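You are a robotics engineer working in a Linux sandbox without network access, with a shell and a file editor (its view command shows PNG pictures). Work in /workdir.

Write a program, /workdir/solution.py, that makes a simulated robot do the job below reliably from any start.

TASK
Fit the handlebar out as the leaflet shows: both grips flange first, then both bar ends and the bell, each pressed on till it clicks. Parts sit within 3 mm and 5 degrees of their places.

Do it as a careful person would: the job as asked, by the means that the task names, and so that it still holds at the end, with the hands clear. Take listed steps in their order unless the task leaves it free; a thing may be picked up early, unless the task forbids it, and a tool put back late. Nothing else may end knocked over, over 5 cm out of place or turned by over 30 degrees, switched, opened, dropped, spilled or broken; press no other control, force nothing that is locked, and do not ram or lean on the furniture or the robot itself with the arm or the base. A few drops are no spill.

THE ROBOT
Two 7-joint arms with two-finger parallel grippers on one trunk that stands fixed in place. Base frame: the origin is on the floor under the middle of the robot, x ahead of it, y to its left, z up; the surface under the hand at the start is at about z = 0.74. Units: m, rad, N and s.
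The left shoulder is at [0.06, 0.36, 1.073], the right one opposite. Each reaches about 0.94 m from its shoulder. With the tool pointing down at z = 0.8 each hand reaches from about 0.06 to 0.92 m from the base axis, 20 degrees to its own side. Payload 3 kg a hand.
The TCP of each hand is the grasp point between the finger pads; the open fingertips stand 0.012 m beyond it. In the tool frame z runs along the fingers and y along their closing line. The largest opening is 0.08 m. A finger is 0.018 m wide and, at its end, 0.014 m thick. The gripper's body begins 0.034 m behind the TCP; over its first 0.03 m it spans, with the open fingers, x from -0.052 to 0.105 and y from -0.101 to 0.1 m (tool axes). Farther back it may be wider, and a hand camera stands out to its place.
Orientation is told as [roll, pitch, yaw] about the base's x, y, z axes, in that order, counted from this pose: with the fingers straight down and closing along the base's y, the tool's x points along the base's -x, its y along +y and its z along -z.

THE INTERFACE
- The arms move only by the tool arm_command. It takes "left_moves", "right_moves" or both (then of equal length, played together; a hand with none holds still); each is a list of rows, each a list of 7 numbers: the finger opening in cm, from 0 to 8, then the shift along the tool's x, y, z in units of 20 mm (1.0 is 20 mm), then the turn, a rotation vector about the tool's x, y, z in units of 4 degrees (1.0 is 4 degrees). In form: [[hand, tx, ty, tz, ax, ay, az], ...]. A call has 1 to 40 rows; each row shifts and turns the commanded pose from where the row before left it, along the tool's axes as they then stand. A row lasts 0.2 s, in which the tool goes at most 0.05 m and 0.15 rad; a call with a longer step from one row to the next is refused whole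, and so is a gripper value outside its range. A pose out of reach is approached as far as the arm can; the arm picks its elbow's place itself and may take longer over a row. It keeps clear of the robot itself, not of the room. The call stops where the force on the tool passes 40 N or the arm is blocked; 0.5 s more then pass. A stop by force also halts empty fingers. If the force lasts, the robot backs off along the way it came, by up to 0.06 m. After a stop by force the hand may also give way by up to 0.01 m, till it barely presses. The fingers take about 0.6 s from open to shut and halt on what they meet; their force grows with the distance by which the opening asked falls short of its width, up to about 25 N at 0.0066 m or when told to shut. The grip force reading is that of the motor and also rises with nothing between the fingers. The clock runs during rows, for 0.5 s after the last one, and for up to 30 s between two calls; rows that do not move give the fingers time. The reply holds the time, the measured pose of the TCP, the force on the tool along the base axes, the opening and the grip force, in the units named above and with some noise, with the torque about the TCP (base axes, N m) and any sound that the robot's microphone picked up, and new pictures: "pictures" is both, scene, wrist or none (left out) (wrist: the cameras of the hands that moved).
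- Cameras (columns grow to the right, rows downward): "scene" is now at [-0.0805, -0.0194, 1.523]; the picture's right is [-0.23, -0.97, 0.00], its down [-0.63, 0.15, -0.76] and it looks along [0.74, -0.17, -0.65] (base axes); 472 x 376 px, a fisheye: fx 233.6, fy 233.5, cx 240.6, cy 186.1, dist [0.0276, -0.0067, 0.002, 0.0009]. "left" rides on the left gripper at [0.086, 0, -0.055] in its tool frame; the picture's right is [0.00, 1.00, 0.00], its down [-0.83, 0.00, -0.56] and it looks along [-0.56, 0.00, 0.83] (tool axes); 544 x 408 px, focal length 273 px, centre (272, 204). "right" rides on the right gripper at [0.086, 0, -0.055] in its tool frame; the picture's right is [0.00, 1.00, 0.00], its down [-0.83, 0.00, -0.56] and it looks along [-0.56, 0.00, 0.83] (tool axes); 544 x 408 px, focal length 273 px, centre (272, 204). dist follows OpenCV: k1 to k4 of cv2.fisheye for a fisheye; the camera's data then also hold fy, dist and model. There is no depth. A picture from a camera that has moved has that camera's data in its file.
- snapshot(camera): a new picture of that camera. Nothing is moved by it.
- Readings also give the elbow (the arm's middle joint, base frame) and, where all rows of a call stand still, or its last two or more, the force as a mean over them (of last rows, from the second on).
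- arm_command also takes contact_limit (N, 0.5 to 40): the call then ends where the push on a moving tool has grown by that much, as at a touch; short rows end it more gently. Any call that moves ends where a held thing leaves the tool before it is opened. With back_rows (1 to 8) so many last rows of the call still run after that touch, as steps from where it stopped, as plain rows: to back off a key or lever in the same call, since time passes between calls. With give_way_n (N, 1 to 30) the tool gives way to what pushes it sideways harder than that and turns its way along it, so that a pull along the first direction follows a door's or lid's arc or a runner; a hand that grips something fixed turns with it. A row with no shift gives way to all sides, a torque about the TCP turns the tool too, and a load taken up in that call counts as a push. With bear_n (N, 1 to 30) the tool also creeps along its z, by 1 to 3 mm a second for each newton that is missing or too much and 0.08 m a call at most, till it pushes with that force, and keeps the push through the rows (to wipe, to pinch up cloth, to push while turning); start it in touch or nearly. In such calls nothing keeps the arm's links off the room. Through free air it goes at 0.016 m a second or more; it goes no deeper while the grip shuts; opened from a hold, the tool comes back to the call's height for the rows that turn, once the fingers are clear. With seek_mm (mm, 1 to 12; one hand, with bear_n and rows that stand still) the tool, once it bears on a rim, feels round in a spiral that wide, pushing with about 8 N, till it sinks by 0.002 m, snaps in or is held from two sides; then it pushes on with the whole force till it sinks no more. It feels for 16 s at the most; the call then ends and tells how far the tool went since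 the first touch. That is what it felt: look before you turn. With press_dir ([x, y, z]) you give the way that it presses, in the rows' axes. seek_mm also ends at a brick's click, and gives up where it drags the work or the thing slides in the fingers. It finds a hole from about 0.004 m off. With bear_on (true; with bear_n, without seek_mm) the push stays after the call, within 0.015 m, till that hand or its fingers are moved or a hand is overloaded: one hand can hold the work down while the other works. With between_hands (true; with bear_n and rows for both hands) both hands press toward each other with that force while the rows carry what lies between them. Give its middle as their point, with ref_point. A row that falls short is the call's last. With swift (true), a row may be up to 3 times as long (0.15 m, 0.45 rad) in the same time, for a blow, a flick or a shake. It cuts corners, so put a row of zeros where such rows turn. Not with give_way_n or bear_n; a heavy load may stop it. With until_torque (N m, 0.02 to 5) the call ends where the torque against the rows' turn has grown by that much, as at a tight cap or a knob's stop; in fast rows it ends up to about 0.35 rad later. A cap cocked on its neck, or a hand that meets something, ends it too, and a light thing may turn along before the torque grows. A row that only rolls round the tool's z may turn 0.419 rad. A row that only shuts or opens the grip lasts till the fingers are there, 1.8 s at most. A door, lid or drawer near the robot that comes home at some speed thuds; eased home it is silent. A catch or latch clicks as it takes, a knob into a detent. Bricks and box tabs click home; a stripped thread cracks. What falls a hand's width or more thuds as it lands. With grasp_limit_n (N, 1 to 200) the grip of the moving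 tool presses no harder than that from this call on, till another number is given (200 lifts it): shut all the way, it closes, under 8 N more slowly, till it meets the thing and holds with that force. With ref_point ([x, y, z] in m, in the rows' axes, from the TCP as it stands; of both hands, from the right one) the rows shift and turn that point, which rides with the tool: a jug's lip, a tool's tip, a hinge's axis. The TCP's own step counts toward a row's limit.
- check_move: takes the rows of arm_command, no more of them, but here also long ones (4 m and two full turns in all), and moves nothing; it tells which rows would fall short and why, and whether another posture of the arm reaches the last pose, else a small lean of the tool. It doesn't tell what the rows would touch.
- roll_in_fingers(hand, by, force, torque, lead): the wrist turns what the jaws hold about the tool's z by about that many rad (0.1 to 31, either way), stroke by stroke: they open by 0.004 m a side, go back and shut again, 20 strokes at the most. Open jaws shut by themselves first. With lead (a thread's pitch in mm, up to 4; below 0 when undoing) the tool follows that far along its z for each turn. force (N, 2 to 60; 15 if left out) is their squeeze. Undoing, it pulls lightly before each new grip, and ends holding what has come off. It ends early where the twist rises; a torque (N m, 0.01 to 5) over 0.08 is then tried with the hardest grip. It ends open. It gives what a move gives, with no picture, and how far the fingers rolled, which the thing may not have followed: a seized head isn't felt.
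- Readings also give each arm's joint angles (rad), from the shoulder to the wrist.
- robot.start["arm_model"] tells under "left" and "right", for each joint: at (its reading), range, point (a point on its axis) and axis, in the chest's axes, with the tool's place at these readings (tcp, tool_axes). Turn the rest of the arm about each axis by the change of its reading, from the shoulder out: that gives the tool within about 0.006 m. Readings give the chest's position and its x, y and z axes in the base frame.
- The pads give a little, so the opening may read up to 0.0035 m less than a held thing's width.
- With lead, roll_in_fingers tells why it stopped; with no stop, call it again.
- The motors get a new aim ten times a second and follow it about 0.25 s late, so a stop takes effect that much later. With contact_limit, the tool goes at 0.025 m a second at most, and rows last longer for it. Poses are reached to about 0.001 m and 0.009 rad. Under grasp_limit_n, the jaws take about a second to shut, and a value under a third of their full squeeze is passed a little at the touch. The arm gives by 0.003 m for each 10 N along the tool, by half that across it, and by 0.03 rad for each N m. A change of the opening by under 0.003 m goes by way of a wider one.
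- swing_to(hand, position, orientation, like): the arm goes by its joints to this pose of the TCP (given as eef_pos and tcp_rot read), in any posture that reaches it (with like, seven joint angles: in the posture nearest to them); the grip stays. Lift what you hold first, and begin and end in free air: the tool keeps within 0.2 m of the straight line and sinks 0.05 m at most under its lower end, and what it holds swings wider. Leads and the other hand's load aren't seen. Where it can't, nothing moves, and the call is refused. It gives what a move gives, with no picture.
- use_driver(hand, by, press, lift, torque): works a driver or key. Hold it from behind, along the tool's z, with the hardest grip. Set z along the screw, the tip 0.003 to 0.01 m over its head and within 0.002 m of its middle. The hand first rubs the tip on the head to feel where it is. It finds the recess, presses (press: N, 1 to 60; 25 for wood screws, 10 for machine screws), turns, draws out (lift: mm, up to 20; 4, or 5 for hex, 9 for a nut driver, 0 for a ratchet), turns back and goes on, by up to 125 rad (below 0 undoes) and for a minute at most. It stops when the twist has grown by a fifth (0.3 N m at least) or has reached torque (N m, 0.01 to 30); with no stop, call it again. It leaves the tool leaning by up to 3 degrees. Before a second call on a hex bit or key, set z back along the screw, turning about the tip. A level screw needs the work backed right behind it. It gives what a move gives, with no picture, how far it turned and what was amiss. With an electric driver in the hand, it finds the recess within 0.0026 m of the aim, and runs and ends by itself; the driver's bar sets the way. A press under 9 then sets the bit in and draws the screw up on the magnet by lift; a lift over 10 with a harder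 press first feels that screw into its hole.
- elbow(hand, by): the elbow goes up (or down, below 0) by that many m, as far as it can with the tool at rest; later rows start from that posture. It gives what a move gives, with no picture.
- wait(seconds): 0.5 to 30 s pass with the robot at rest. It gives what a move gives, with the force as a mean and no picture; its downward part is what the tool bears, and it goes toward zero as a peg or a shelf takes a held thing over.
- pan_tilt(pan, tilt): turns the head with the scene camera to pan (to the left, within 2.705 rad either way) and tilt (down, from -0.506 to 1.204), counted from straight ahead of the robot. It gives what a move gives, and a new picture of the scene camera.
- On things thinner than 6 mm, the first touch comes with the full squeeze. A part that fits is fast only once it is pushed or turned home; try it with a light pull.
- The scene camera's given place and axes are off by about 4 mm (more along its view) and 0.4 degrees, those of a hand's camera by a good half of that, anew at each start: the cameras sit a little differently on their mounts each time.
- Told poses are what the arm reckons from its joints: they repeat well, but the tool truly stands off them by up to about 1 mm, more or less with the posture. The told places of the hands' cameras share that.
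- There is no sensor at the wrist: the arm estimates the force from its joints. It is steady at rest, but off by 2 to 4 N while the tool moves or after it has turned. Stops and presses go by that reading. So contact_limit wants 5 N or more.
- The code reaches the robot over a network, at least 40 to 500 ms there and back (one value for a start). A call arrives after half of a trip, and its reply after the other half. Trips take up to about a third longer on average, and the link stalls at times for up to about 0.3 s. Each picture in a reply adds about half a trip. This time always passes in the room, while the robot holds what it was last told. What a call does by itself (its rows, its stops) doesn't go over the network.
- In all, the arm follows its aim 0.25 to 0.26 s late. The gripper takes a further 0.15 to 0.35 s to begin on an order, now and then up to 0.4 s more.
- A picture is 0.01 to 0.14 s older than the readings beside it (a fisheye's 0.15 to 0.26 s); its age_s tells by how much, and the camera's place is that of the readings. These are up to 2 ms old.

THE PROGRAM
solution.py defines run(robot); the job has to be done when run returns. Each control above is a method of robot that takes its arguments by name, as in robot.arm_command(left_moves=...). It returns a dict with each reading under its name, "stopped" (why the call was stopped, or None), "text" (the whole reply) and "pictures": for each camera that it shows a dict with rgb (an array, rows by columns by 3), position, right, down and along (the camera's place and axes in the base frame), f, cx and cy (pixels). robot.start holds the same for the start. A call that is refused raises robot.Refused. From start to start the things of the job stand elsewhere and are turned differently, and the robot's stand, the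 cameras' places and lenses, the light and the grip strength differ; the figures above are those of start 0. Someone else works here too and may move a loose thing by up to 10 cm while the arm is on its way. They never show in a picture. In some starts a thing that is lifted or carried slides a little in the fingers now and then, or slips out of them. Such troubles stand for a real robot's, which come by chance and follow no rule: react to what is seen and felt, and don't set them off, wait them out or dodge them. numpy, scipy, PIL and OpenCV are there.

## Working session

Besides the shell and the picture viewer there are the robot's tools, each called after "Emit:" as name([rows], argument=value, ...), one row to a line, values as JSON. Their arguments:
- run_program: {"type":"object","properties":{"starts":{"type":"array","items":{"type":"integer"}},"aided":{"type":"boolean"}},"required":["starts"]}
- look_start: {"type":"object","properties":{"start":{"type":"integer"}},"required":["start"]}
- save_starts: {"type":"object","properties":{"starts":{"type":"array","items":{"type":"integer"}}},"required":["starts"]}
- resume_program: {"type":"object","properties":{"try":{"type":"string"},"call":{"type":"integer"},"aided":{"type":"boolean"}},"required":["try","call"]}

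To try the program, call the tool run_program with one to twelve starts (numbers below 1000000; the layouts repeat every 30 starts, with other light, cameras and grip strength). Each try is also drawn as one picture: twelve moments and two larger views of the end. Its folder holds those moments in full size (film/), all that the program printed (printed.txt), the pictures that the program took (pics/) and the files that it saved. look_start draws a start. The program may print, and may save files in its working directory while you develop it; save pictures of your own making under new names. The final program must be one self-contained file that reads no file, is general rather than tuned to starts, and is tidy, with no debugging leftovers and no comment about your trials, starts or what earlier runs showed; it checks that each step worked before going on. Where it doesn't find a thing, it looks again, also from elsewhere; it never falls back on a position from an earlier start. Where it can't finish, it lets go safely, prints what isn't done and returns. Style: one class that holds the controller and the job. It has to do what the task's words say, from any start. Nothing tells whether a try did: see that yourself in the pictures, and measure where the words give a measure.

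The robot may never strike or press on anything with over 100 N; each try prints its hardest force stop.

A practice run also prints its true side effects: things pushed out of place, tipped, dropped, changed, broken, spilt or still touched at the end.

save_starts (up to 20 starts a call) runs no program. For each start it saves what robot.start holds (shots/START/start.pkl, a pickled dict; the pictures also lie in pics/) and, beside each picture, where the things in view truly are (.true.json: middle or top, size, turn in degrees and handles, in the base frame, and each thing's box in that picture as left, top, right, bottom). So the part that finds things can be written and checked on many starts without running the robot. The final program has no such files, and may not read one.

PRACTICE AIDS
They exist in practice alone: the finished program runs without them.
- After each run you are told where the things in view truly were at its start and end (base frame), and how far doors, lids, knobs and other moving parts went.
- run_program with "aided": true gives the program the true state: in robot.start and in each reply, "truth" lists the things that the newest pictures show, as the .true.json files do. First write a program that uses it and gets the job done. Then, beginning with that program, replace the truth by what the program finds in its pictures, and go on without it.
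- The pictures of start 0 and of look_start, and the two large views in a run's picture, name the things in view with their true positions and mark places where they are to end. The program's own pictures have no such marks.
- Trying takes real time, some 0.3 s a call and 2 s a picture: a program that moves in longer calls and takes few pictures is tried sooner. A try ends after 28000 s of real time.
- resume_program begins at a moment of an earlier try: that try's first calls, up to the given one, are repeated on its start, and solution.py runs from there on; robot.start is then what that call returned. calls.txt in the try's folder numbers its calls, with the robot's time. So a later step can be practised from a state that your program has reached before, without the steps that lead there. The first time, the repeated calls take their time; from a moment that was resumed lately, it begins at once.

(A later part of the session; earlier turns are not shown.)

Emit:
run_program(starts=[390,391,392,393,394,395,396,397,398,399])

```text
start 390: the program ran to its end; ended at 304 s after 139 calls; force stops 0; side effects: none; picture: runs/065_start390/film.png
truly, at the start (base frame, m): orange handlebar grip middle [0.486, 0.15, 0.775], turned -80.0 degrees; black bar end middle [0.486, 0.298, 0.775], turned -90.0 degrees; orange handlebar grip middle [0.486, -0.19, 0.775], turned -100.0 degrees; black bar end middle [0.486, -0.337, 0.775], turned -90.0 degrees; brass bell middle [0.417, 0.04, 0.768], turned 69.0 degrees; silver handlebar middle [0.626, -0.02, 0.828], turned -90.0 degrees; grease pot middle [0.726, -0.555, 0.762], turned -100.0 degrees
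truly, at the end (base frame, m): orange handlebar grip middle [0.626, 0.132, 0.877], turned 164.0 degrees; orange handlebar grip middle [0.626, -0.172, 0.877], turned 0.0 degrees; black bar end middle [0.626, -0.229, 0.877], turned 5.0 degrees; brass bell middle [0.626, 0.036, 0.911], turned 59.0 degrees; white axle bolt pack middle [0.546, 0.65, 0.751], turned -86.0 degrees
All five parts are on.

start 391: the program ran to its end; ended at 310 s after 137 calls; force stops 0; side effects: none; picture: runs/065_start391/film.png
truly, at the start (base frame, m): orange handlebar grip middle [0.486, 0.2, 0.775], turned -73.0 degrees; black bar end middle [0.486, 0.347, 0.775], turned -90.0 degrees; orange handlebar grip middle [0.486, -0.14, 0.775], turned -106.0 degrees; black bar end middle [0.486, -0.287, 0.775], turned -90.0 degrees; brass bell middle [0.566, 0.339, 0.768], turned 174.0 degrees; silver handlebar middle [0.626, 0.03, 0.828], turned -90.0 degrees; handlebar kit board middle [0.566, 0.03, 0.766], turned -90.0 degrees
truly, at the end (base frame, m): orange handlebar grip middle [0.627, 0.182, 0.877], turned 177.0 degrees; orange handlebar grip middle [0.626, -0.122, 0.877], turned 179.0 degrees; black bar end middle [0.625, -0.18, 0.877], turned 56.0 degrees; brass bell middle [0.627, 0.086, 0.911], turned -156.0 degrees; grease pot middle [0.726, -0.505, 0.762], turned -100.0 degrees; white axle bolt pack middle [0.546, 0.7, 0.751], turned -86.0 degrees
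All five parts are on.

start 392: the program ran to its end; ended at 368 s after 176 calls; force stops 0; side effects: none; picture: runs/065_start392/film.png
truly, at the start (base frame, m): orange handlebar grip middle [0.586, 0.2, 0.775], turned -76.0 degrees; black bar end middle [0.586, 0.347, 0.775], turned -90.0 degrees; orange handlebar grip middle [0.586, -0.14, 0.775], turned -104.0 degrees; black bar end middle [0.586, -0.287, 0.775], turned -90.0 degrees; brass bell middle [0.602, 0.068, 0.768], turned 84.0 degrees; silver handlebar middle [0.726, 0.03, 0.828], turned -90.0 degrees
truly, at the end (base frame, m): orange handlebar grip middle [0.725, 0.182, 0.877], turned 6.0 degrees; orange handlebar grip middle [0.727, -0.122, 0.877], turned -179.0 degrees; black bar end middle [0.728, -0.18, 0.877], turned 88.0 degrees; brass bell middle [0.725, 0.086, 0.911], turned 17.0 degrees
bell: the bell has slipped out of the fingers
bell: the bell has slipped out of the fingers
All five parts are on.

start 393: the program ran to its end; ended at 307 s after 146 calls; force stops 0; side effects: none; picture: runs/065_start393/film.png
truly, at the start (base frame, m): orange handlebar grip middle [0.586, 0.2, 0.775], turned -79.0 degrees; black bar end middle [0.586, 0.347, 0.775], turned -90.0 degrees; orange handlebar grip middle [0.586, -0.14, 0.775], turned -101.0 degrees; black bar end middle [0.586, -0.287, 0.775], turned -90.0 degrees; brass bell middle [0.534, 0.058, 0.768], turned -41.0 degrees; silver handlebar middle [0.726, 0.03, 0.828], turned -90.0 degrees
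truly, at the end (base frame, m): orange handlebar grip middle [0.726, 0.182, 0.877], turned 22.0 degrees; orange handlebar grip middle [0.727, -0.122, 0.877], turned 1.0 degrees; black bar end middle [0.727, -0.18, 0.877], turned 175.0 degrees; brass bell middle [0.726, 0.086, 0.911], turned -91.0 degrees
All five parts are on.

start 394: the program ran to its end; ended at 479 s after 221 calls; force stops 0; side effects: none; picture: runs/065_start394/film.png
truly, at the start (base frame, m): orange handlebar grip middle [0.636, 0.1, 0.775], turned -74.0 degrees; black bar end middle [0.636, 0.248, 0.775], turned -90.0 degrees; orange handlebar grip middle [0.636, -0.24, 0.775], turned -105.0 degrees; black bar end middle [0.636, -0.387, 0.775], turned -90.0 degrees; brass bell middle [0.699, 0.134, 0.768], turned -40.0 degrees; silver handlebar middle [0.776, -0.07, 0.828], turned -90.0 degrees; handlebar kit board middle [0.716, -0.07, 0.766], turned -90.0 degrees
truly, at the end (base frame, m): orange handlebar grip middle [0.776, 0.082, 0.877], turned 177.0 degrees; orange handlebar grip middle [0.776, -0.222, 0.877], turned -180.0 degrees; black bar end middle [0.776, -0.279, 0.877], turned 4.0 degrees; brass bell middle [0.776, -0.014, 0.911], turned -70.0 degrees
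right grip: the grip has slipped out of the fingers
right grip: the grip has slipped out of the fingers
right grip: the grip has slipped out of the fingers
right grip: the grip has slipped out of the fingers
right grip: the grip does not lie where it did
All five parts are on.

start 395: the program ran to its end; ended at 316 s after 140 calls; force stops 0; side effects: none; picture: runs/065_start395/film.png
truly, at the start (base frame, m): orange handlebar grip middle [0.486, 0.15, 0.775], turned -74.0 degrees; black bar end middle [0.486, 0.297, 0.775], turned -90.0 degrees; orange handlebar grip middle [0.486, -0.19, 0.775], turned -105.0 degrees; black bar end middle [0.486, -0.337, 0.775], turned -90.0 degrees; brass bell middle [0.557, 0.159, 0.768], turned 25.0 degrees; silver handlebar middle [0.626, -0.02, 0.828], turned -90.0 degrees; handlebar kit board middle [0.566, -0.02, 0.766], turned -90.0 degrees
truly, at the end (base frame, m): orange handlebar grip middle [0.625, 0.132, 0.877], turned 7.0 degrees; orange handlebar grip middle [0.627, -0.172, 0.877], turned -180.0 degrees; black bar end middle [0.627, -0.23, 0.877], turned 1.0 degrees; brass bell middle [0.626, 0.036, 0.911], turned 57.0 degrees; white axle bolt pack middle [0.546, 0.65, 0.751], turned -86.0 degrees
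All five parts are on.

start 396: the program ran to its end; ended at 374 s after 159 calls; force stops 0; side effects: none; picture: runs/065_start396/film.png
truly, at the start (base frame, m): orange handlebar grip middle [0.586, 0.15, 0.775], turned -73.0 degrees; black bar end middle [0.586, 0.298, 0.775], turned -90.0 degrees; orange handlebar grip middle [0.586, -0.19, 0.775], turned -106.0 degrees; black bar end middle [0.586, -0.337, 0.775], turned -90.0 degrees; brass bell middle [0.663, 0.257, 0.768], turned -167.0 degrees; silver handlebar middle [0.726, -0.02, 0.828], turned -90.0 degrees
truly, at the end (base frame, m): orange handlebar grip middle [0.725, 0.132, 0.877], turned 2.0 degrees; orange handlebar grip middle [0.726, -0.172, 0.877], turned 0.0 degrees; black bar end middle [0.726, -0.229, 0.877], turned 2.0 degrees; brass bell middle [0.726, 0.036, 0.911], turned -179.0 degrees
right grip: the grip has slipped out of the fingers
All five parts are on.

start 397: the program ran to its end; ended at 369 s after 147 calls; force stops 0; side effects: none; picture: runs/065_start397/film.png
truly, at the start (base frame, m): orange handlebar grip middle [0.636, 0.2, 0.775], turned -74.0 degrees; black bar end middle [0.636, 0.348, 0.775], turned -90.0 degrees; orange handlebar grip middle [0.636, -0.14, 0.775], turned -105.0 degrees; black bar end middle [0.636, -0.287, 0.775], turned -90.0 degrees; brass bell middle [0.691, 0.235, 0.768], turned 6.0 degrees; silver handlebar middle [0.776, 0.03, 0.828], turned -90.0 degrees
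truly, at the end (base frame, m): orange handlebar grip middle [0.775, 0.182, 0.877], turned 168.0 degrees; orange handlebar grip middle [0.777, -0.122, 0.877], turned 3.0 degrees; black bar end middle [0.777, -0.179, 0.877], turned 165.0 degrees; brass bell middle [0.775, 0.086, 0.911], turned -64.0 degrees
All five parts are on.

start 398: the program ran to its end; ended at 377 s after 144 calls; force stops 0; side effects: none; picture: runs/065_start398/film.png
truly, at the start (base frame, m): orange handlebar grip middle [0.536, 0.25, 0.775], turned -74.0 degrees; black bar end middle [0.536, 0.397, 0.775], turned -90.0 degrees; orange handlebar grip middle [0.536, -0.09, 0.775], turned -106.0 degrees; black bar end middle [0.536, -0.237, 0.775], turned -90.0 degrees; brass bell middle [0.618, 0.229, 0.768], turned 174.0 degrees; silver handlebar middle [0.676, 0.08, 0.828], turned -90.0 degrees
truly, at the end (base frame, m): orange handlebar grip middle [0.676, 0.232, 0.877], turned 174.0 degrees; orange handlebar grip middle [0.677, -0.072, 0.877], turned 1.0 degrees; black bar end middle [0.677, -0.13, 0.877], turned 177.0 degrees; brass bell middle [0.676, 0.136, 0.911], turned 93.0 degrees
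All five parts are on.

start 399: the program ran to its end; ended at 330 s after 151 calls; force stops 0; side effects: none; picture: runs/065_start399/film.png
truly, at the start (base frame, m): orange handlebar grip middle [0.486, 0.15, 0.775], turned -73.0 degrees; black bar end middle [0.486, 0.298, 0.775], turned -90.0 degrees; orange handlebar grip middle [0.486, -0.19, 0.775], turned -106.0 degrees; black bar end middle [0.486, -0.337, 0.775], turned -90.0 degrees; brass bell middle [0.584, 0.219, 0.768], turned -29.0 degrees; silver handlebar middle [0.626, -0.02, 0.828], turned -90.0 degrees; handlebar kit board middle [0.566, -0.02, 0.766], turned -90.0 degrees
truly, at the end (base frame, m): orange handlebar grip middle [0.626, 0.132, 0.877], turned 3.0 degrees; orange handlebar grip middle [0.626, -0.172, 0.877], turned 0.0 degrees; black bar end middle [0.626, -0.229, 0.877], turned 2.0 degrees; brass bell middle [0.626, 0.036, 0.911], turned -55.0 degrees; white axle bolt pack middle [0.546, 0.65, 0.751], turned -86.0 degrees
bell: the bell has slipped out of the fingers
All five parts are on.
```

```bash
cd /workdir && md5sum solution.py tmp/final_063.py && cat dev/endcheck.py && python dev/endcheck.py 064; cp tmp/end.png tmp/end64.png; python dev/endcheck.py 065; cp tmp/end.png tmp/end65.png; ls -la tmp/end64.png tmp/end65.png
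```

```text
cec895ba71cbe4817b20a1629cfebfc3  solution.py
cec895ba71cbe4817b20a1629cfebfc3  tmp/final_063.py
import sys,glob,json,os,cv2,numpy as np,itertools
rows=[]
for d in sorted(glob.glob(f'/workdir/runs/{sys.argv[1]}_*')):
    pics=sorted(glob.glob(d+'/pics/*.png'))[3:]
    J=[(p,json.load(open(p[:-4]+'.json'))) for p in pics]
    left=[(p,j) for p,j in J if p.endswith('left.png') and j['along'][1]<-0.4 and 0.96<j['position'][2]<1.02]
    # the last pair of left views taken from beyond the bar's left end
    ymax=max(j['position'][1] for p,j in left if j['position'][0]>0.55)
    last=[p for p,j in left if j['position'][1]>ymax-0.04 and j['position'][0]>0.55][-1]
    a=cv2.resize(cv2.imread(last),(300,225),interpolation=cv2.INTER_AREA)
    f=cv2.imread(sorted(glob.glob(d+'/film/*.png'))[-1]); h=cv2.cvtColor(f,cv2.COLOR_BGR2HSV)
    m=((h[...,0]>3)&(h[...,0]<13)&(h[...,1]>175)&(h[...,2]>90)).astype(np.float32)
    s=cv2.blur(m,(61,9)); y,x=np.unravel_index(s.argmax(),s.shape)
    near=m[max(y-20,0):y+20,max(x-70,0):x+70]; ys,xs=np.nonzero(near); x=int(xs.mean())+max(x-70,0)
    b=cv2.resize(cv2.getRectSubPix(f,(210,140),(float(x),float(y+20))),(338,225),interpolation=cv2.INTER_CUBIC)
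    t=np.hstack([a,b]); cv2.putText(t,d.split('start')[-1]+' '+os.path.basename(last)[:3],(4,16),0,0.55,(0,255,255),2); rows.append(t)
while len(rows)%2: rows.append(rows[0]*0)
cv2.imwrite('/workdir/tmp/end.png',np.vstack([np.hstack(rows[i:i+2]) for i in range(0,len(rows),2)]))
-rw-r--r-- 1 agent agent 1706176 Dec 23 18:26 tmp/end64.png
-rw-r--r-- 1 agent agent 1776195 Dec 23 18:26 tmp/end65.png
```

View /workdir/tmp/end64.png

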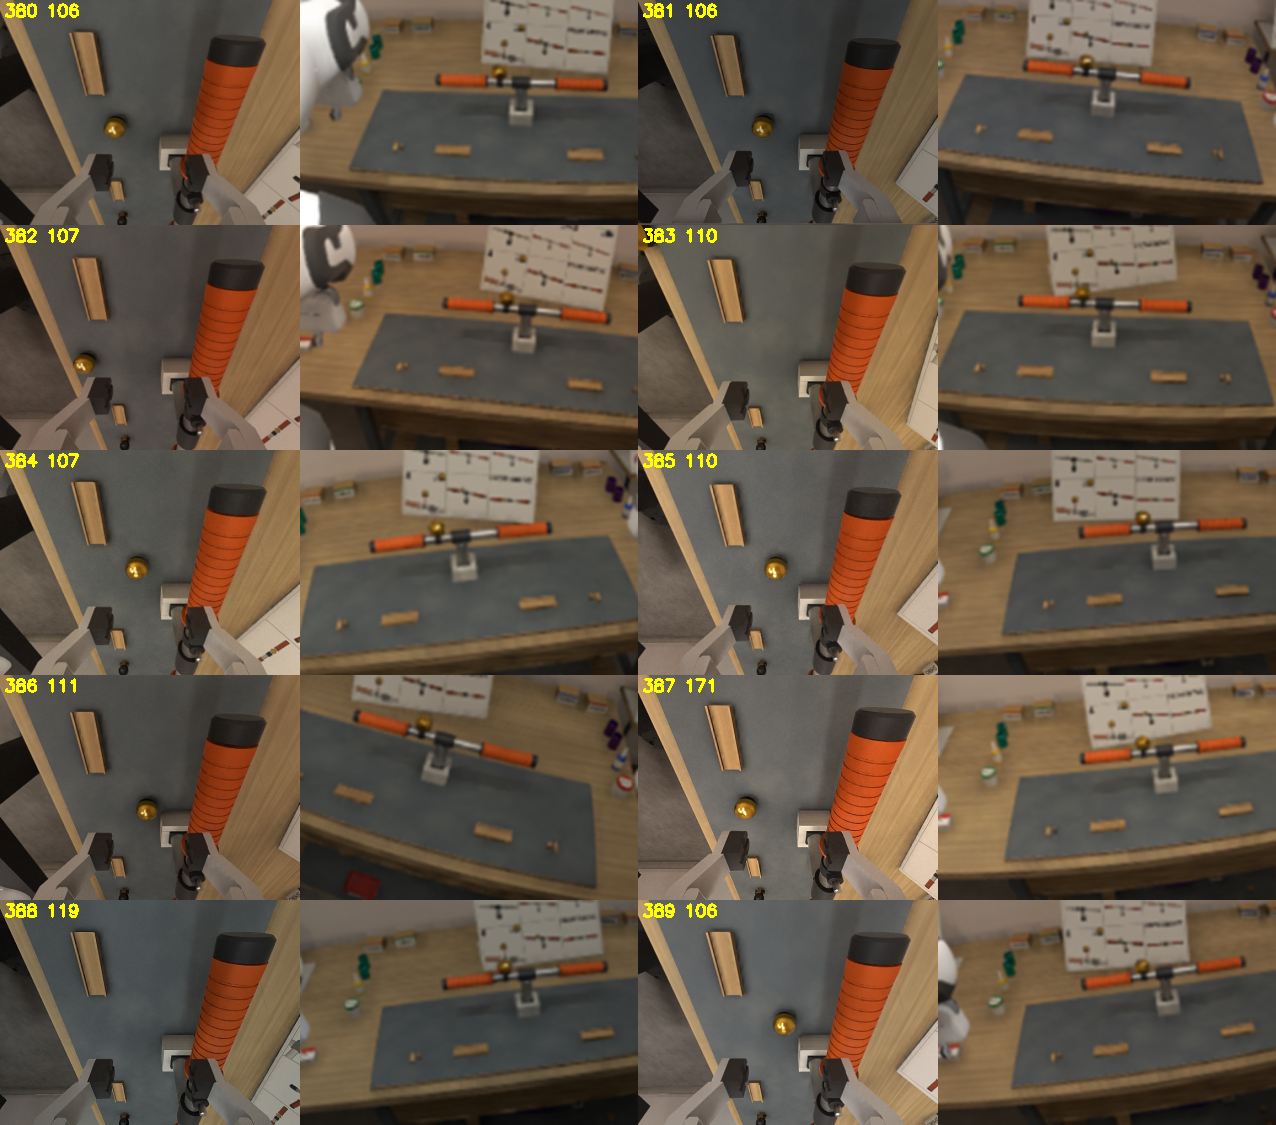

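View /workdir/tmp/end65.png

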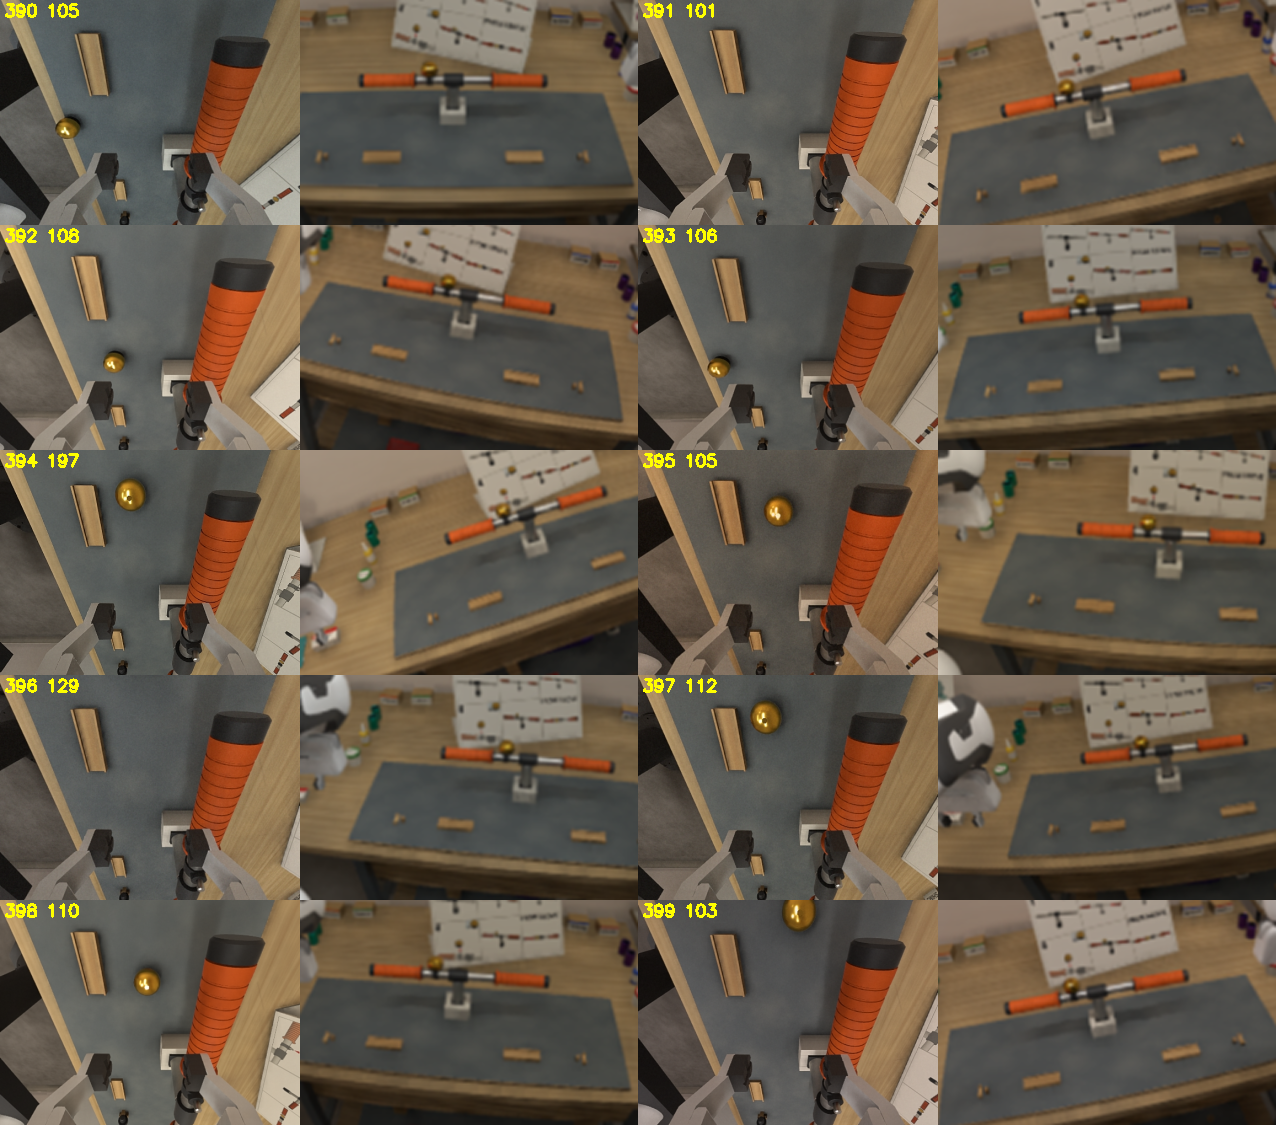

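```bash
cd /workdir && for d in runs/063_* runs/064_* runs/065_*; do echo "== $d  calls=$(wc -l < $d/calls.txt) pics=$(ls $d/pics/*.png | wc -l) thuds=$(grep -ci thud $d/calls.txt)"; cat $d/printed.txt; done
```

```text
== runs/063_start370  calls=144 pics=50 thuds=0
All five parts are on.
== runs/063_start371  calls=228 pics=56 thuds=0
right grip: the grip does not lie where it did
All five parts are on.
== runs/063_start372  calls=139 pics=50 thuds=0
All five parts are on.
== runs/063_start373  calls=150 pics=50 thuds=0
All five parts are on.
== runs/063_start374  calls=142 pics=50 thuds=0
All five parts are on.
== runs/063_start375  calls=181 pics=67 thuds=0
bell: the bell does not lie where it did
All five parts are on.
== runs/063_start376  calls=147 pics=53 thuds=0
All five parts are on.
== runs/063_start377  calls=145 pics=50 thuds=0
All five parts are on.
== runs/063_start378  calls=177 pics=67 thuds=0
right grip: the grip has slipped out of the fingers
bell: the bell does not lie where it did
All five parts are on.
== runs/063_start379  calls=140 pics=50 thuds=0
All five parts are on.
== runs/064_start380  calls=139 pics=50 thuds=0
All five parts are on.
== runs/064_start381  calls=138 pics=50 thuds=0
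All five parts are on.
== runs/064_start382  calls=147 pics=50 thuds=0
All five parts are on.
== runs/064_start383  calls=149 pics=53 thuds=0
All five parts are on.
== runs/064_start384  calls=144 pics=50 thuds=0
All five parts are on.
== runs/064_start385  calls=146 pics=50 thuds=0
All five parts are on.
== runs/064_start386  calls=145 pics=50 thuds=0
All five parts are on.
== runs/064_start387  calls=196 pics=50 thuds=0
All five parts are on.
== runs/064_start388  calls=152 pics=56 thuds=0
left grip: the grip does not lie where it did
All five parts are on.
== runs/064_start389  calls=144 pics=50 thuds=0
All five parts are on.
== runs/065_start390  calls=139 pics=50 thuds=0
All five parts are on.
== runs/065_start391  calls=137 pics=50 thuds=0
All five parts are on.
== runs/065_start392  calls=176 pics=65 thuds=0
bell: the bell has slipped out of the fingers
bell: the bell has slipped out of the fingers
All five parts are on.
== runs/065_start393  calls=146 pics=53 thuds=0
All five parts are on.
== runs/065_start394  calls=221 pics=80 thuds=0
right grip: the grip has slipped out of the fingers
right grip: the grip has slipped out of the fingers
right grip: the grip has slipped out of the fingers
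right grip: the grip has slipped out of the fingers
right grip: the grip does not lie where it did
All five parts are on.
== runs/065_start395  calls=140 pics=50 thuds=0
All five parts are on.
== runs/065_start396  calls=159 pics=56 thuds=0
right grip: the grip has slipped out of the fingers
All five parts are on.
== runs/065_start397  calls=147 pics=50 thuds=0
All five parts are on.
== runs/065_start398  calls=144 pics=53 thuds=0
All five parts are on.
== runs/065_start399  calls=151 pics=56 thuds=0
bell: the bell has slipped out of the fingers
All five parts are on.
```

```bash
cd /workdir && d=$(ls -d runs/064_*387); ls $d; cut -c1-170 $d/calls.txt | head -260
```

```text
calls.txt
film
film.png
pics
printed.txt
solution.py
1 1.4 s arm_command
2 3.7 s arm_command
3 12.5 s arm_command
4 14.8 s arm_command
5 15.8 s check_move
6 20.0 s arm_command
7 21.6 s arm_command
8 26.2 s arm_command
9 28.5 s arm_command
10 30.7 s arm_command
11 31.4 s arm_command
12 32.3 s arm_command
13 33.9 s arm_command
14 35.5 s arm_command
15 41.5 s arm_command
16 42.8 s arm_command
17 43.5 s arm_command
18 46.1 s arm_command
19 47.4 s arm_command
20 50.1 s arm_command
21 51.4 s arm_command
22 52.5 s arm_command
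23 53.7 s arm_command
24 54.9 s arm_command
25 56.0 s arm_command
26 57.2 s arm_command
27 58.4 s arm_command
28 59.6 s arm_command
29 60.7 s arm_command
30 61.9 s arm_command
31 63.0 s arm_command
32 64.2 s arm_command
33 65.4 s arm_command
34 66.5 s arm_command
35 67.7 s arm_command
36 68.9 s arm_command
37 70.0 s arm_command
38 71.2 s arm_command
39 72.4 s arm_command
40 73.5 s arm_command
41 74.7 s arm_command
42 75.9 s arm_command
43 77.0 s arm_command
44 78.2 s arm_command
45 79.4 s arm_command
46 80.5 s arm_command
47 81.7 s arm_command
48 83.0 s arm_command
49 84.1 s arm_command
50 85.3 s arm_command
51 86.5 s arm_command
52 87.6 s arm_command
53 88.8 s arm_command
54 89.9 s arm_command
55 91.1 s arm_command
56 92.3 s arm_command
57 93.5 s arm_command
58 94.7 s arm_command
59 95.8 s arm_command
60 97.0 s arm_command
61 98.2 s arm_command
62 99.3 s arm_command
63 100.5 s arm_command
64 101.7 s arm_command
65 102.8 s arm_command
66 104.0 s arm_command
67 105.2 s arm_command
68 106.3 s arm_command
69 107.5 s arm_command
70 108.7 s arm_command
71 109.8 s arm_command
72 111.0 s arm_command
73 112.1 s arm_command
74 113.3 s arm_command
75 114.5 s arm_command
76 115.7 s arm_command
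77 116.8 s arm_command
78 118.0 s arm_command
79 119.2 s arm_command
80 119.9 s arm_command
81 121.7 s arm_command
82 123.0 s arm_command
83 125.4 s arm_command
84 127.0 s arm_command
85 132.8 s arm_command
86 135.7 s arm_command
87 136.6 s check_move
88 140.2 s arm_command
89 141.8 s arm_command
90 146.4 s arm_command
91 148.5 s arm_command
92 150.7 s arm_command
93 151.4 s arm_command
94 152.3 s arm_command
95 153.1 s arm_command
96 155.0 s arm_command
97 156.6 s arm_command
98 162.4 s arm_command
99 163.8 s arm_command
100 164.6 s arm_command
101 165.4 s arm_command
102 167.8 s arm_command
103 174.0 s arm_command
104 175.1 s arm_command
105 176.3 s arm_command
106 177.5 s arm_command
107 178.6 s arm_command
108 179.4 s arm_command
109 181.0 s arm_command
110 182.3 s arm_command
111 184.4 s arm_command
112 186.1 s arm_command
113 191.9 s arm_command
114 194.8 s arm_command
115 196.3 s check_move
116 200.7 s arm_command
117 202.3 s arm_command
118 208.6 s arm_command
119 210.8 s arm_command
120 213.0 s arm_command
121 213.7 s arm_command
122 214.6 s arm_command
123 215.4 s arm_command
124 217.2 s arm_command
125 218.7 s arm_command
126 223.5 s arm_command
127 224.8 s arm_command
128 225.5 s arm_command
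129 226.3 s arm_command
130 228.5 s arm_command
131 229.7 s arm_command
132 230.9 s arm_command
133 232.0 s arm_command
134 233.2 s arm_command
135 234.4 s arm_command
136 235.5 s arm_command
137 236.3 s arm_command
138 238.1 s arm_command
139 239.5 s arm_command
140 242.0 s arm_command
141 243.6 s arm_command
142 250.8 s arm_command
143 253.4 s arm_command
144 254.6 s check_move
145 258.1 s arm_command
146 259.7 s arm_command
147 266.4 s arm_command
148 268.4 s arm_command
149 270.6 s arm_command
150 271.4 s arm_command
151 272.2 s arm_command
152 274.0 s arm_command
153 275.6 s arm_command
154 280.3 s arm_command
155 281.6 s arm_command
156 282.4 s arm_command
157 285.0 s arm_command
158 286.2 s arm_command
159 287.3 s arm_command
160 288.5 s arm_command
161 289.8 s arm_command
162 291.0 s arm_command
163 292.1 s arm_command
164 292.9 s arm_command
165 294.5 s arm_command
166 295.9 s arm_command
167 298.2 s arm_command
168 299.8 s arm_command
169 307.3 s arm_command
170 311.8 s arm_command
171 318.1 s arm_command
172 318.2 s check_move
173 322.8 s arm_command
174 324.4 s arm_command
175 330.7 s arm_command
176 333.3 s arm_command
177 335.5 s arm_command
178 336.2 s arm_command
179 337.2 s arm_command
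180 339.0 s arm_command
181 340.6 s arm_command
182 346.2 s arm_command
183 347.4 s arm_command
184 348.2 s arm_command
185 350.4 s arm_command
186 351.2 s arm_command
187 352.5 s arm_command
188 353.7 s arm_command
189 354.9 s arm_command
190 355.6 s arm_command
191 357.4 s arm_command
192 358.8 s arm_command
193 362.8 s arm_command
194 367.9 s arm_command
195 369.3 s arm_command
196 378.3 s arm_command
```

```bash
cd /workdir && grep -n "def " solution.py | sed -n 1,200p; wc -l solution.py
```

```text
25:def unit(v):
29:def turn(vector):
33:def angle(a, b):
37:def frame(axis, hint=Z):
45:def pose(p, R):
49:def chain(a, b):
53:def inverse(a):
57:def shifted(a, offset):
63:def lathe(profile, rims=(), origin=(0, 0, 0), axis=Z):
69:def ring(start, end, radius):
73:def hsv(image):
77:def orange(image):
82:def brass(image):
87:def black(image):
91:def white(image):
96:def slate(image):
145:def cones(model, at):
156:def finger_cones(tool, gap):
167:def hidden(points, eye, solids, margin=0.15 * MM):
186:def outline(model, at, eye, spacing):
212:def pad_edges(gap):
233:def behind(view, model, at):
238:def project(view, points):
243:def in_picture(view, pixels):
247:def sample(image, pixels):
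251:def normals(view, points, tangents):
255:def seen_outline(model, at, view, spacing):
263:def nearest_edges(image, pixels, n, reach):
281:def jacobian(view, points, n, pivot):
288:def robust_step(J, miss, weight, spread, drift, scale):
297:def nudged(at, step):
301:def calibrate(view, tool, gap):
325:def matches(model, at, view, reach):
338:def refine(model, guess, views, spread=(0.02, 0.5), reaches=WIDE):
352:def best_fit(model, guesses, views, spread):
357:def colour_match(part, at, view):
370:def locate(model, guesses, view, radius, grain, plane=(X, Y), spread=(0.01, 0.3), judge=lambda at: 1):
393:def blobs(view, colour, height, size):
407:def locate_lying(part, guesses, view, radius, grain):
409:    def judge(at):
419:def overlap(a, b):
426:def confirms(a, b):
431:def resting_poses(part, place, floor):
451:def hand_boxes(opening):
461:def lowest(tool, opening):
467:def clearance(tool, opening, obstacles, floor):
477:def crowding(room):
482:def surface(model, at):
494:def underside(part, axis):
499:def block(x, y, *size):
505:def border(x, y, *size):
511:def shoulder(side):
515:def stretch(side, tool):
521:def within_reach(side, tool, limit, lean=0):
531:def heading(side, tool):
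539:def awkwardness(side, tool):
547:def route(side, start, goal, stride):
559:def steps(side, corners, stride):
564:def backed(tool, distance):
568:def tool_for(target, held, near):
575:def tools_round(target, held):
581:def firm_holds(part):
589:def loose_holds(part):
604:def laying(part, held):
617:def site(name, part, place, axis):
626:    def __init__(self, robot):
642:    def tool(self, hand):
646:    def gap(self, hand):
649:    def resistance(self, hand, direction):
653:    def rows(hand, path):
660:    def move(self, hand, *goals, stride=0.03, rest=0, pictures='none', **limit):
686:    def feel(self, hand, goal, stride=4 * MM, limit=8):
695:    def settle(self, hand, goal):
704:    def set_fingers(self, hand, opening):
708:    def raised(self, hand, tool, height):
716:    def way_out(self, hand, tool):
722:    def way(self, hand, start, goal):
726:    def travel(self, hand, goal, **options):
730:    def make_way(self, hand):
733:    def rest_pose(self, hand):
736:    def parked(self, hand):
739:    def park(self, hand):
743:    def untangle(self, hand):
757:    def reaches(self, hand, *goals):
766:    def view(self, hand):
774:    def look(self, hand, *goals):
778:    def look_from(self, hand, tool):
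782:    def calibrate_camera(self, hand, nearer):
789:    def assembly(self):
794:    def past_bar(self, view):
797:    def find_bar(self, views):
810:    def sightings(self, part, view):
826:    def survey(self, views):
831:    def overlook(self, hand, place, height, yaw=0.0):
835:    def look_about(self, sweep):
841:    def doubts(self, thing):
845:    def find(self, place):
849:        def wait(thing):
870:    def see_loose(self, thing, view):
884:    def see_held(self, hand, view):
898:    def has_slid(self, hand):
908:    def see_bar(self, views):
922:    def sight(self, hand, place, tool):
932:    def inspect(self, place):
957:    def board(self):
962:    def ground(self, point):
967:    def above_ground(self, tool, opening):
971:    def obstacles(self, without=None):
977:    def best_tool(self, hand, target, held, opening, obstacles, floor, run_up=0.0):
989:    def grasps(self, thing, holds):
999:    def plan(self, thing, place, may_lay_down):
1019:    def first_in_reach(self, plans):
1023:    def carrying_way(self, hand, goal):
1028:        def cost(tool):
1046:    def lay_tool(self, hand):
1065:    def note_bump(self, hand):
1071:    def approach(self, thing, place, may_lay_down):
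1083:    def take(self, thing, place, may_lay_down):
1105:    def lift(self, hand):
1112:    def carry(self, hand, goal):
1117:    def line_up(self, hand, place, tool):
1132:    def press(self, hand, place, may_stay):
1140:        def to_go():
1158:    def lay_down(self, hand):
1166:    def let_go(self, hand):
1176:    def free_hands(self):
1186:    def attempt(self, place):
1213:    def persist(self, name, step, finished, tries):
1224:    def get_bearings(self):
1233:    def withdraw(self):
1238:    def run(self):
1249:def run(robot):
1250 solution.py
```

View /workdir/runs/064_start387/film.png

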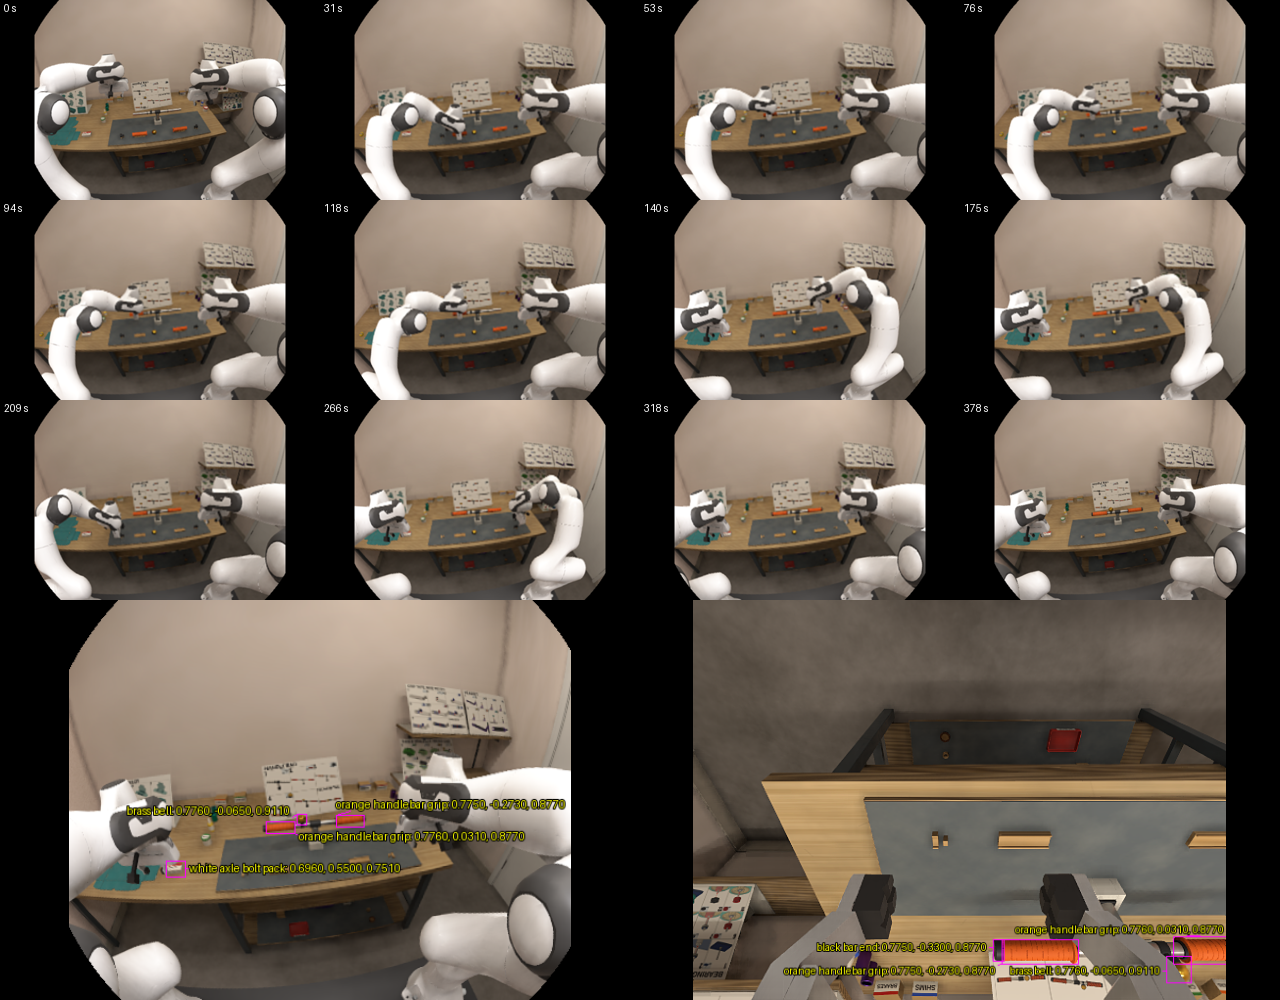

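```bash
cd /workdir && sed -n 686,703p solution.py; sed -n 1132,1157p solution.py; sed -n 1186,1250p solution.py; grep -nE "open\(|import |truth|pickle|json" solution.py; md5sum solution.py; cmp solution.py runs/065_start399/solution.py && echo same-as-last-run
```

```text
    def feel(self, hand, goal, stride=4 * MM, limit=8):
        """Goes straight to the goal unless it is stopped twice at the same place; tells whether it got there."""
        stop = None
        while not self.move(hand, goal, stride=stride, contact_limit=limit):
            if stop and np.linalg.norm(hand.aim.p - stop.p) < 3 * MM:
                return False
            stop = hand.aim
        return True

    def settle(self, hand, goal):
        """Moves to a pose in free air and takes out what the arm still misses it by."""
        self.move(hand, goal, stride=0.015)
        for _ in range(3):
            miss = goal.p - self.tool(hand).p
            if np.linalg.norm(miss) < 1.1 * MM:
                break
            self.move(hand, shifted(hand.aim, 0.7 * miss))

    def press(self, hand, place, may_stay):
        """Pushes the held part along its axis till it clicks, or else draws it off; tells whether it stays on.

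        With may_stay, a part that is all but home stays on without a click, to be gripped afresh.
        """
        part, seat = hand.part, chain(self.bar, place.seat)
        axis = seat.R[:, 2]

        def to_go():
            return (seat.p - chain(self.tool(hand), hand.held).p) @ axis

        home = shifted(hand.aim, to_go() * axis)
        place.tried, hand.docked, self.clicked = True, True, False
        if to_go() < part.travel or self.feel(hand, shifted(home, (5 * MM - part.travel) * axis), 1.5 * MM, 9):
            self.feel(hand, shifted(home, -3 * MM * axis), limit=10)
            for _ in range(100):
                most = part.force if to_go() < 9 * MM else 10
                if self.clicked or self.resistance(hand, axis) > most or to_go() < -12 * MM:
                    break
                self.move(hand, shifted(hand.aim, part.force / 10 * MM * axis), rest=2)
        hand.docked = (self.clicked or may_stay and to_go() < 3 * MM
                       or not self.feel(hand, shifted(home, -(part.travel + 7 * MM) * axis), limit=12))
        place.fast = self.clicked or place.fast and hand.docked
        place.misses += not hand.docked
        return hand.docked

    def attempt(self, place):
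        """Takes the work at a site one stage further. The next attempt lets go and inspects the outcome."""
        self.free_hands()
        if self.bar_lost:
            self.bar_lost = not any(self.find_bar(self.look_about(sweep)) for sweep in range(3))
        on_site = self.inspect(place) if place.tried else None
        if place.done:
            return
        thing = on_site or self.find(place)
        self.missed.append(thing)
        plan = self.take(thing, place, may_lay_down=not on_site)
        self.missed.pop()
        hand = plan.hand
        if not on_site:
            self.lift(hand)
        if not plan.tool:
            place.layings += 1
            return
        for retry in range(3):
            if retry:
                self.see_bar([self.see_held(hand, view) for view in self.sight(hand, place, plan.tool)])
            if retry or not on_site:
                self.line_up(hand, place, plan.tool)
            if self.press(hand, place, may_stay=not (retry or on_site)):
                return
        raise Setback('it did not click')

    def persist(self, name, step, finished, tries):
        """Repeats a step till it is finished, in spite of setbacks; tells whether it is."""
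        for _ in range(tries):
            try:
                step()
            except (Setback, self.robot.Refused) as setback:
                print(f'{name}: {setback}')
            if finished():
                return True
        return False

    def get_bearings(self):
        """Calibrates the cameras and finds the bar and the parts."""
        for nearer in (0, 0.1, 0.2):
            views = [self.calibrate_camera(hand, nearer) for hand in self.hands]
            if all(hand.mount for hand in self.hands) and self.find_bar(views):
                self.survey(views)
                return
        raise Setback('the handlebar is not to be seen')

    def withdraw(self):
        self.free_hands()
        for hand in self.hands:
            self.park(hand)

    def run(self):
        """Does the sites in their order, going on only from one that is done."""
        if self.persist('start', self.get_bearings, lambda: self.bar, 2):
            for place in self.sites:
                if not self.persist(place.name, lambda: self.attempt(place), lambda: place.done, 14):
                    break
        self.persist('end', self.withdraw, lambda: all(self.parked(hand) for hand in self.hands), 3)
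        undone = [place.name for place in self.sites if not place.done]
        print('Not done: ' + ', '.join(undone) if undone else 'All five parts are on.')


def run(robot):
    Fitter(robot).run()
6:import re
7:from contextlib import suppress
8:from itertools import product
9:from types import SimpleNamespace as Record
11:import cv2
12:import numpy as np
13:from scipy.spatial import KDTree
14:from scipy.spatial.transform import Rotation
cec895ba71cbe4817b20a1629cfebfc3  solution.py
same-as-last-run
```

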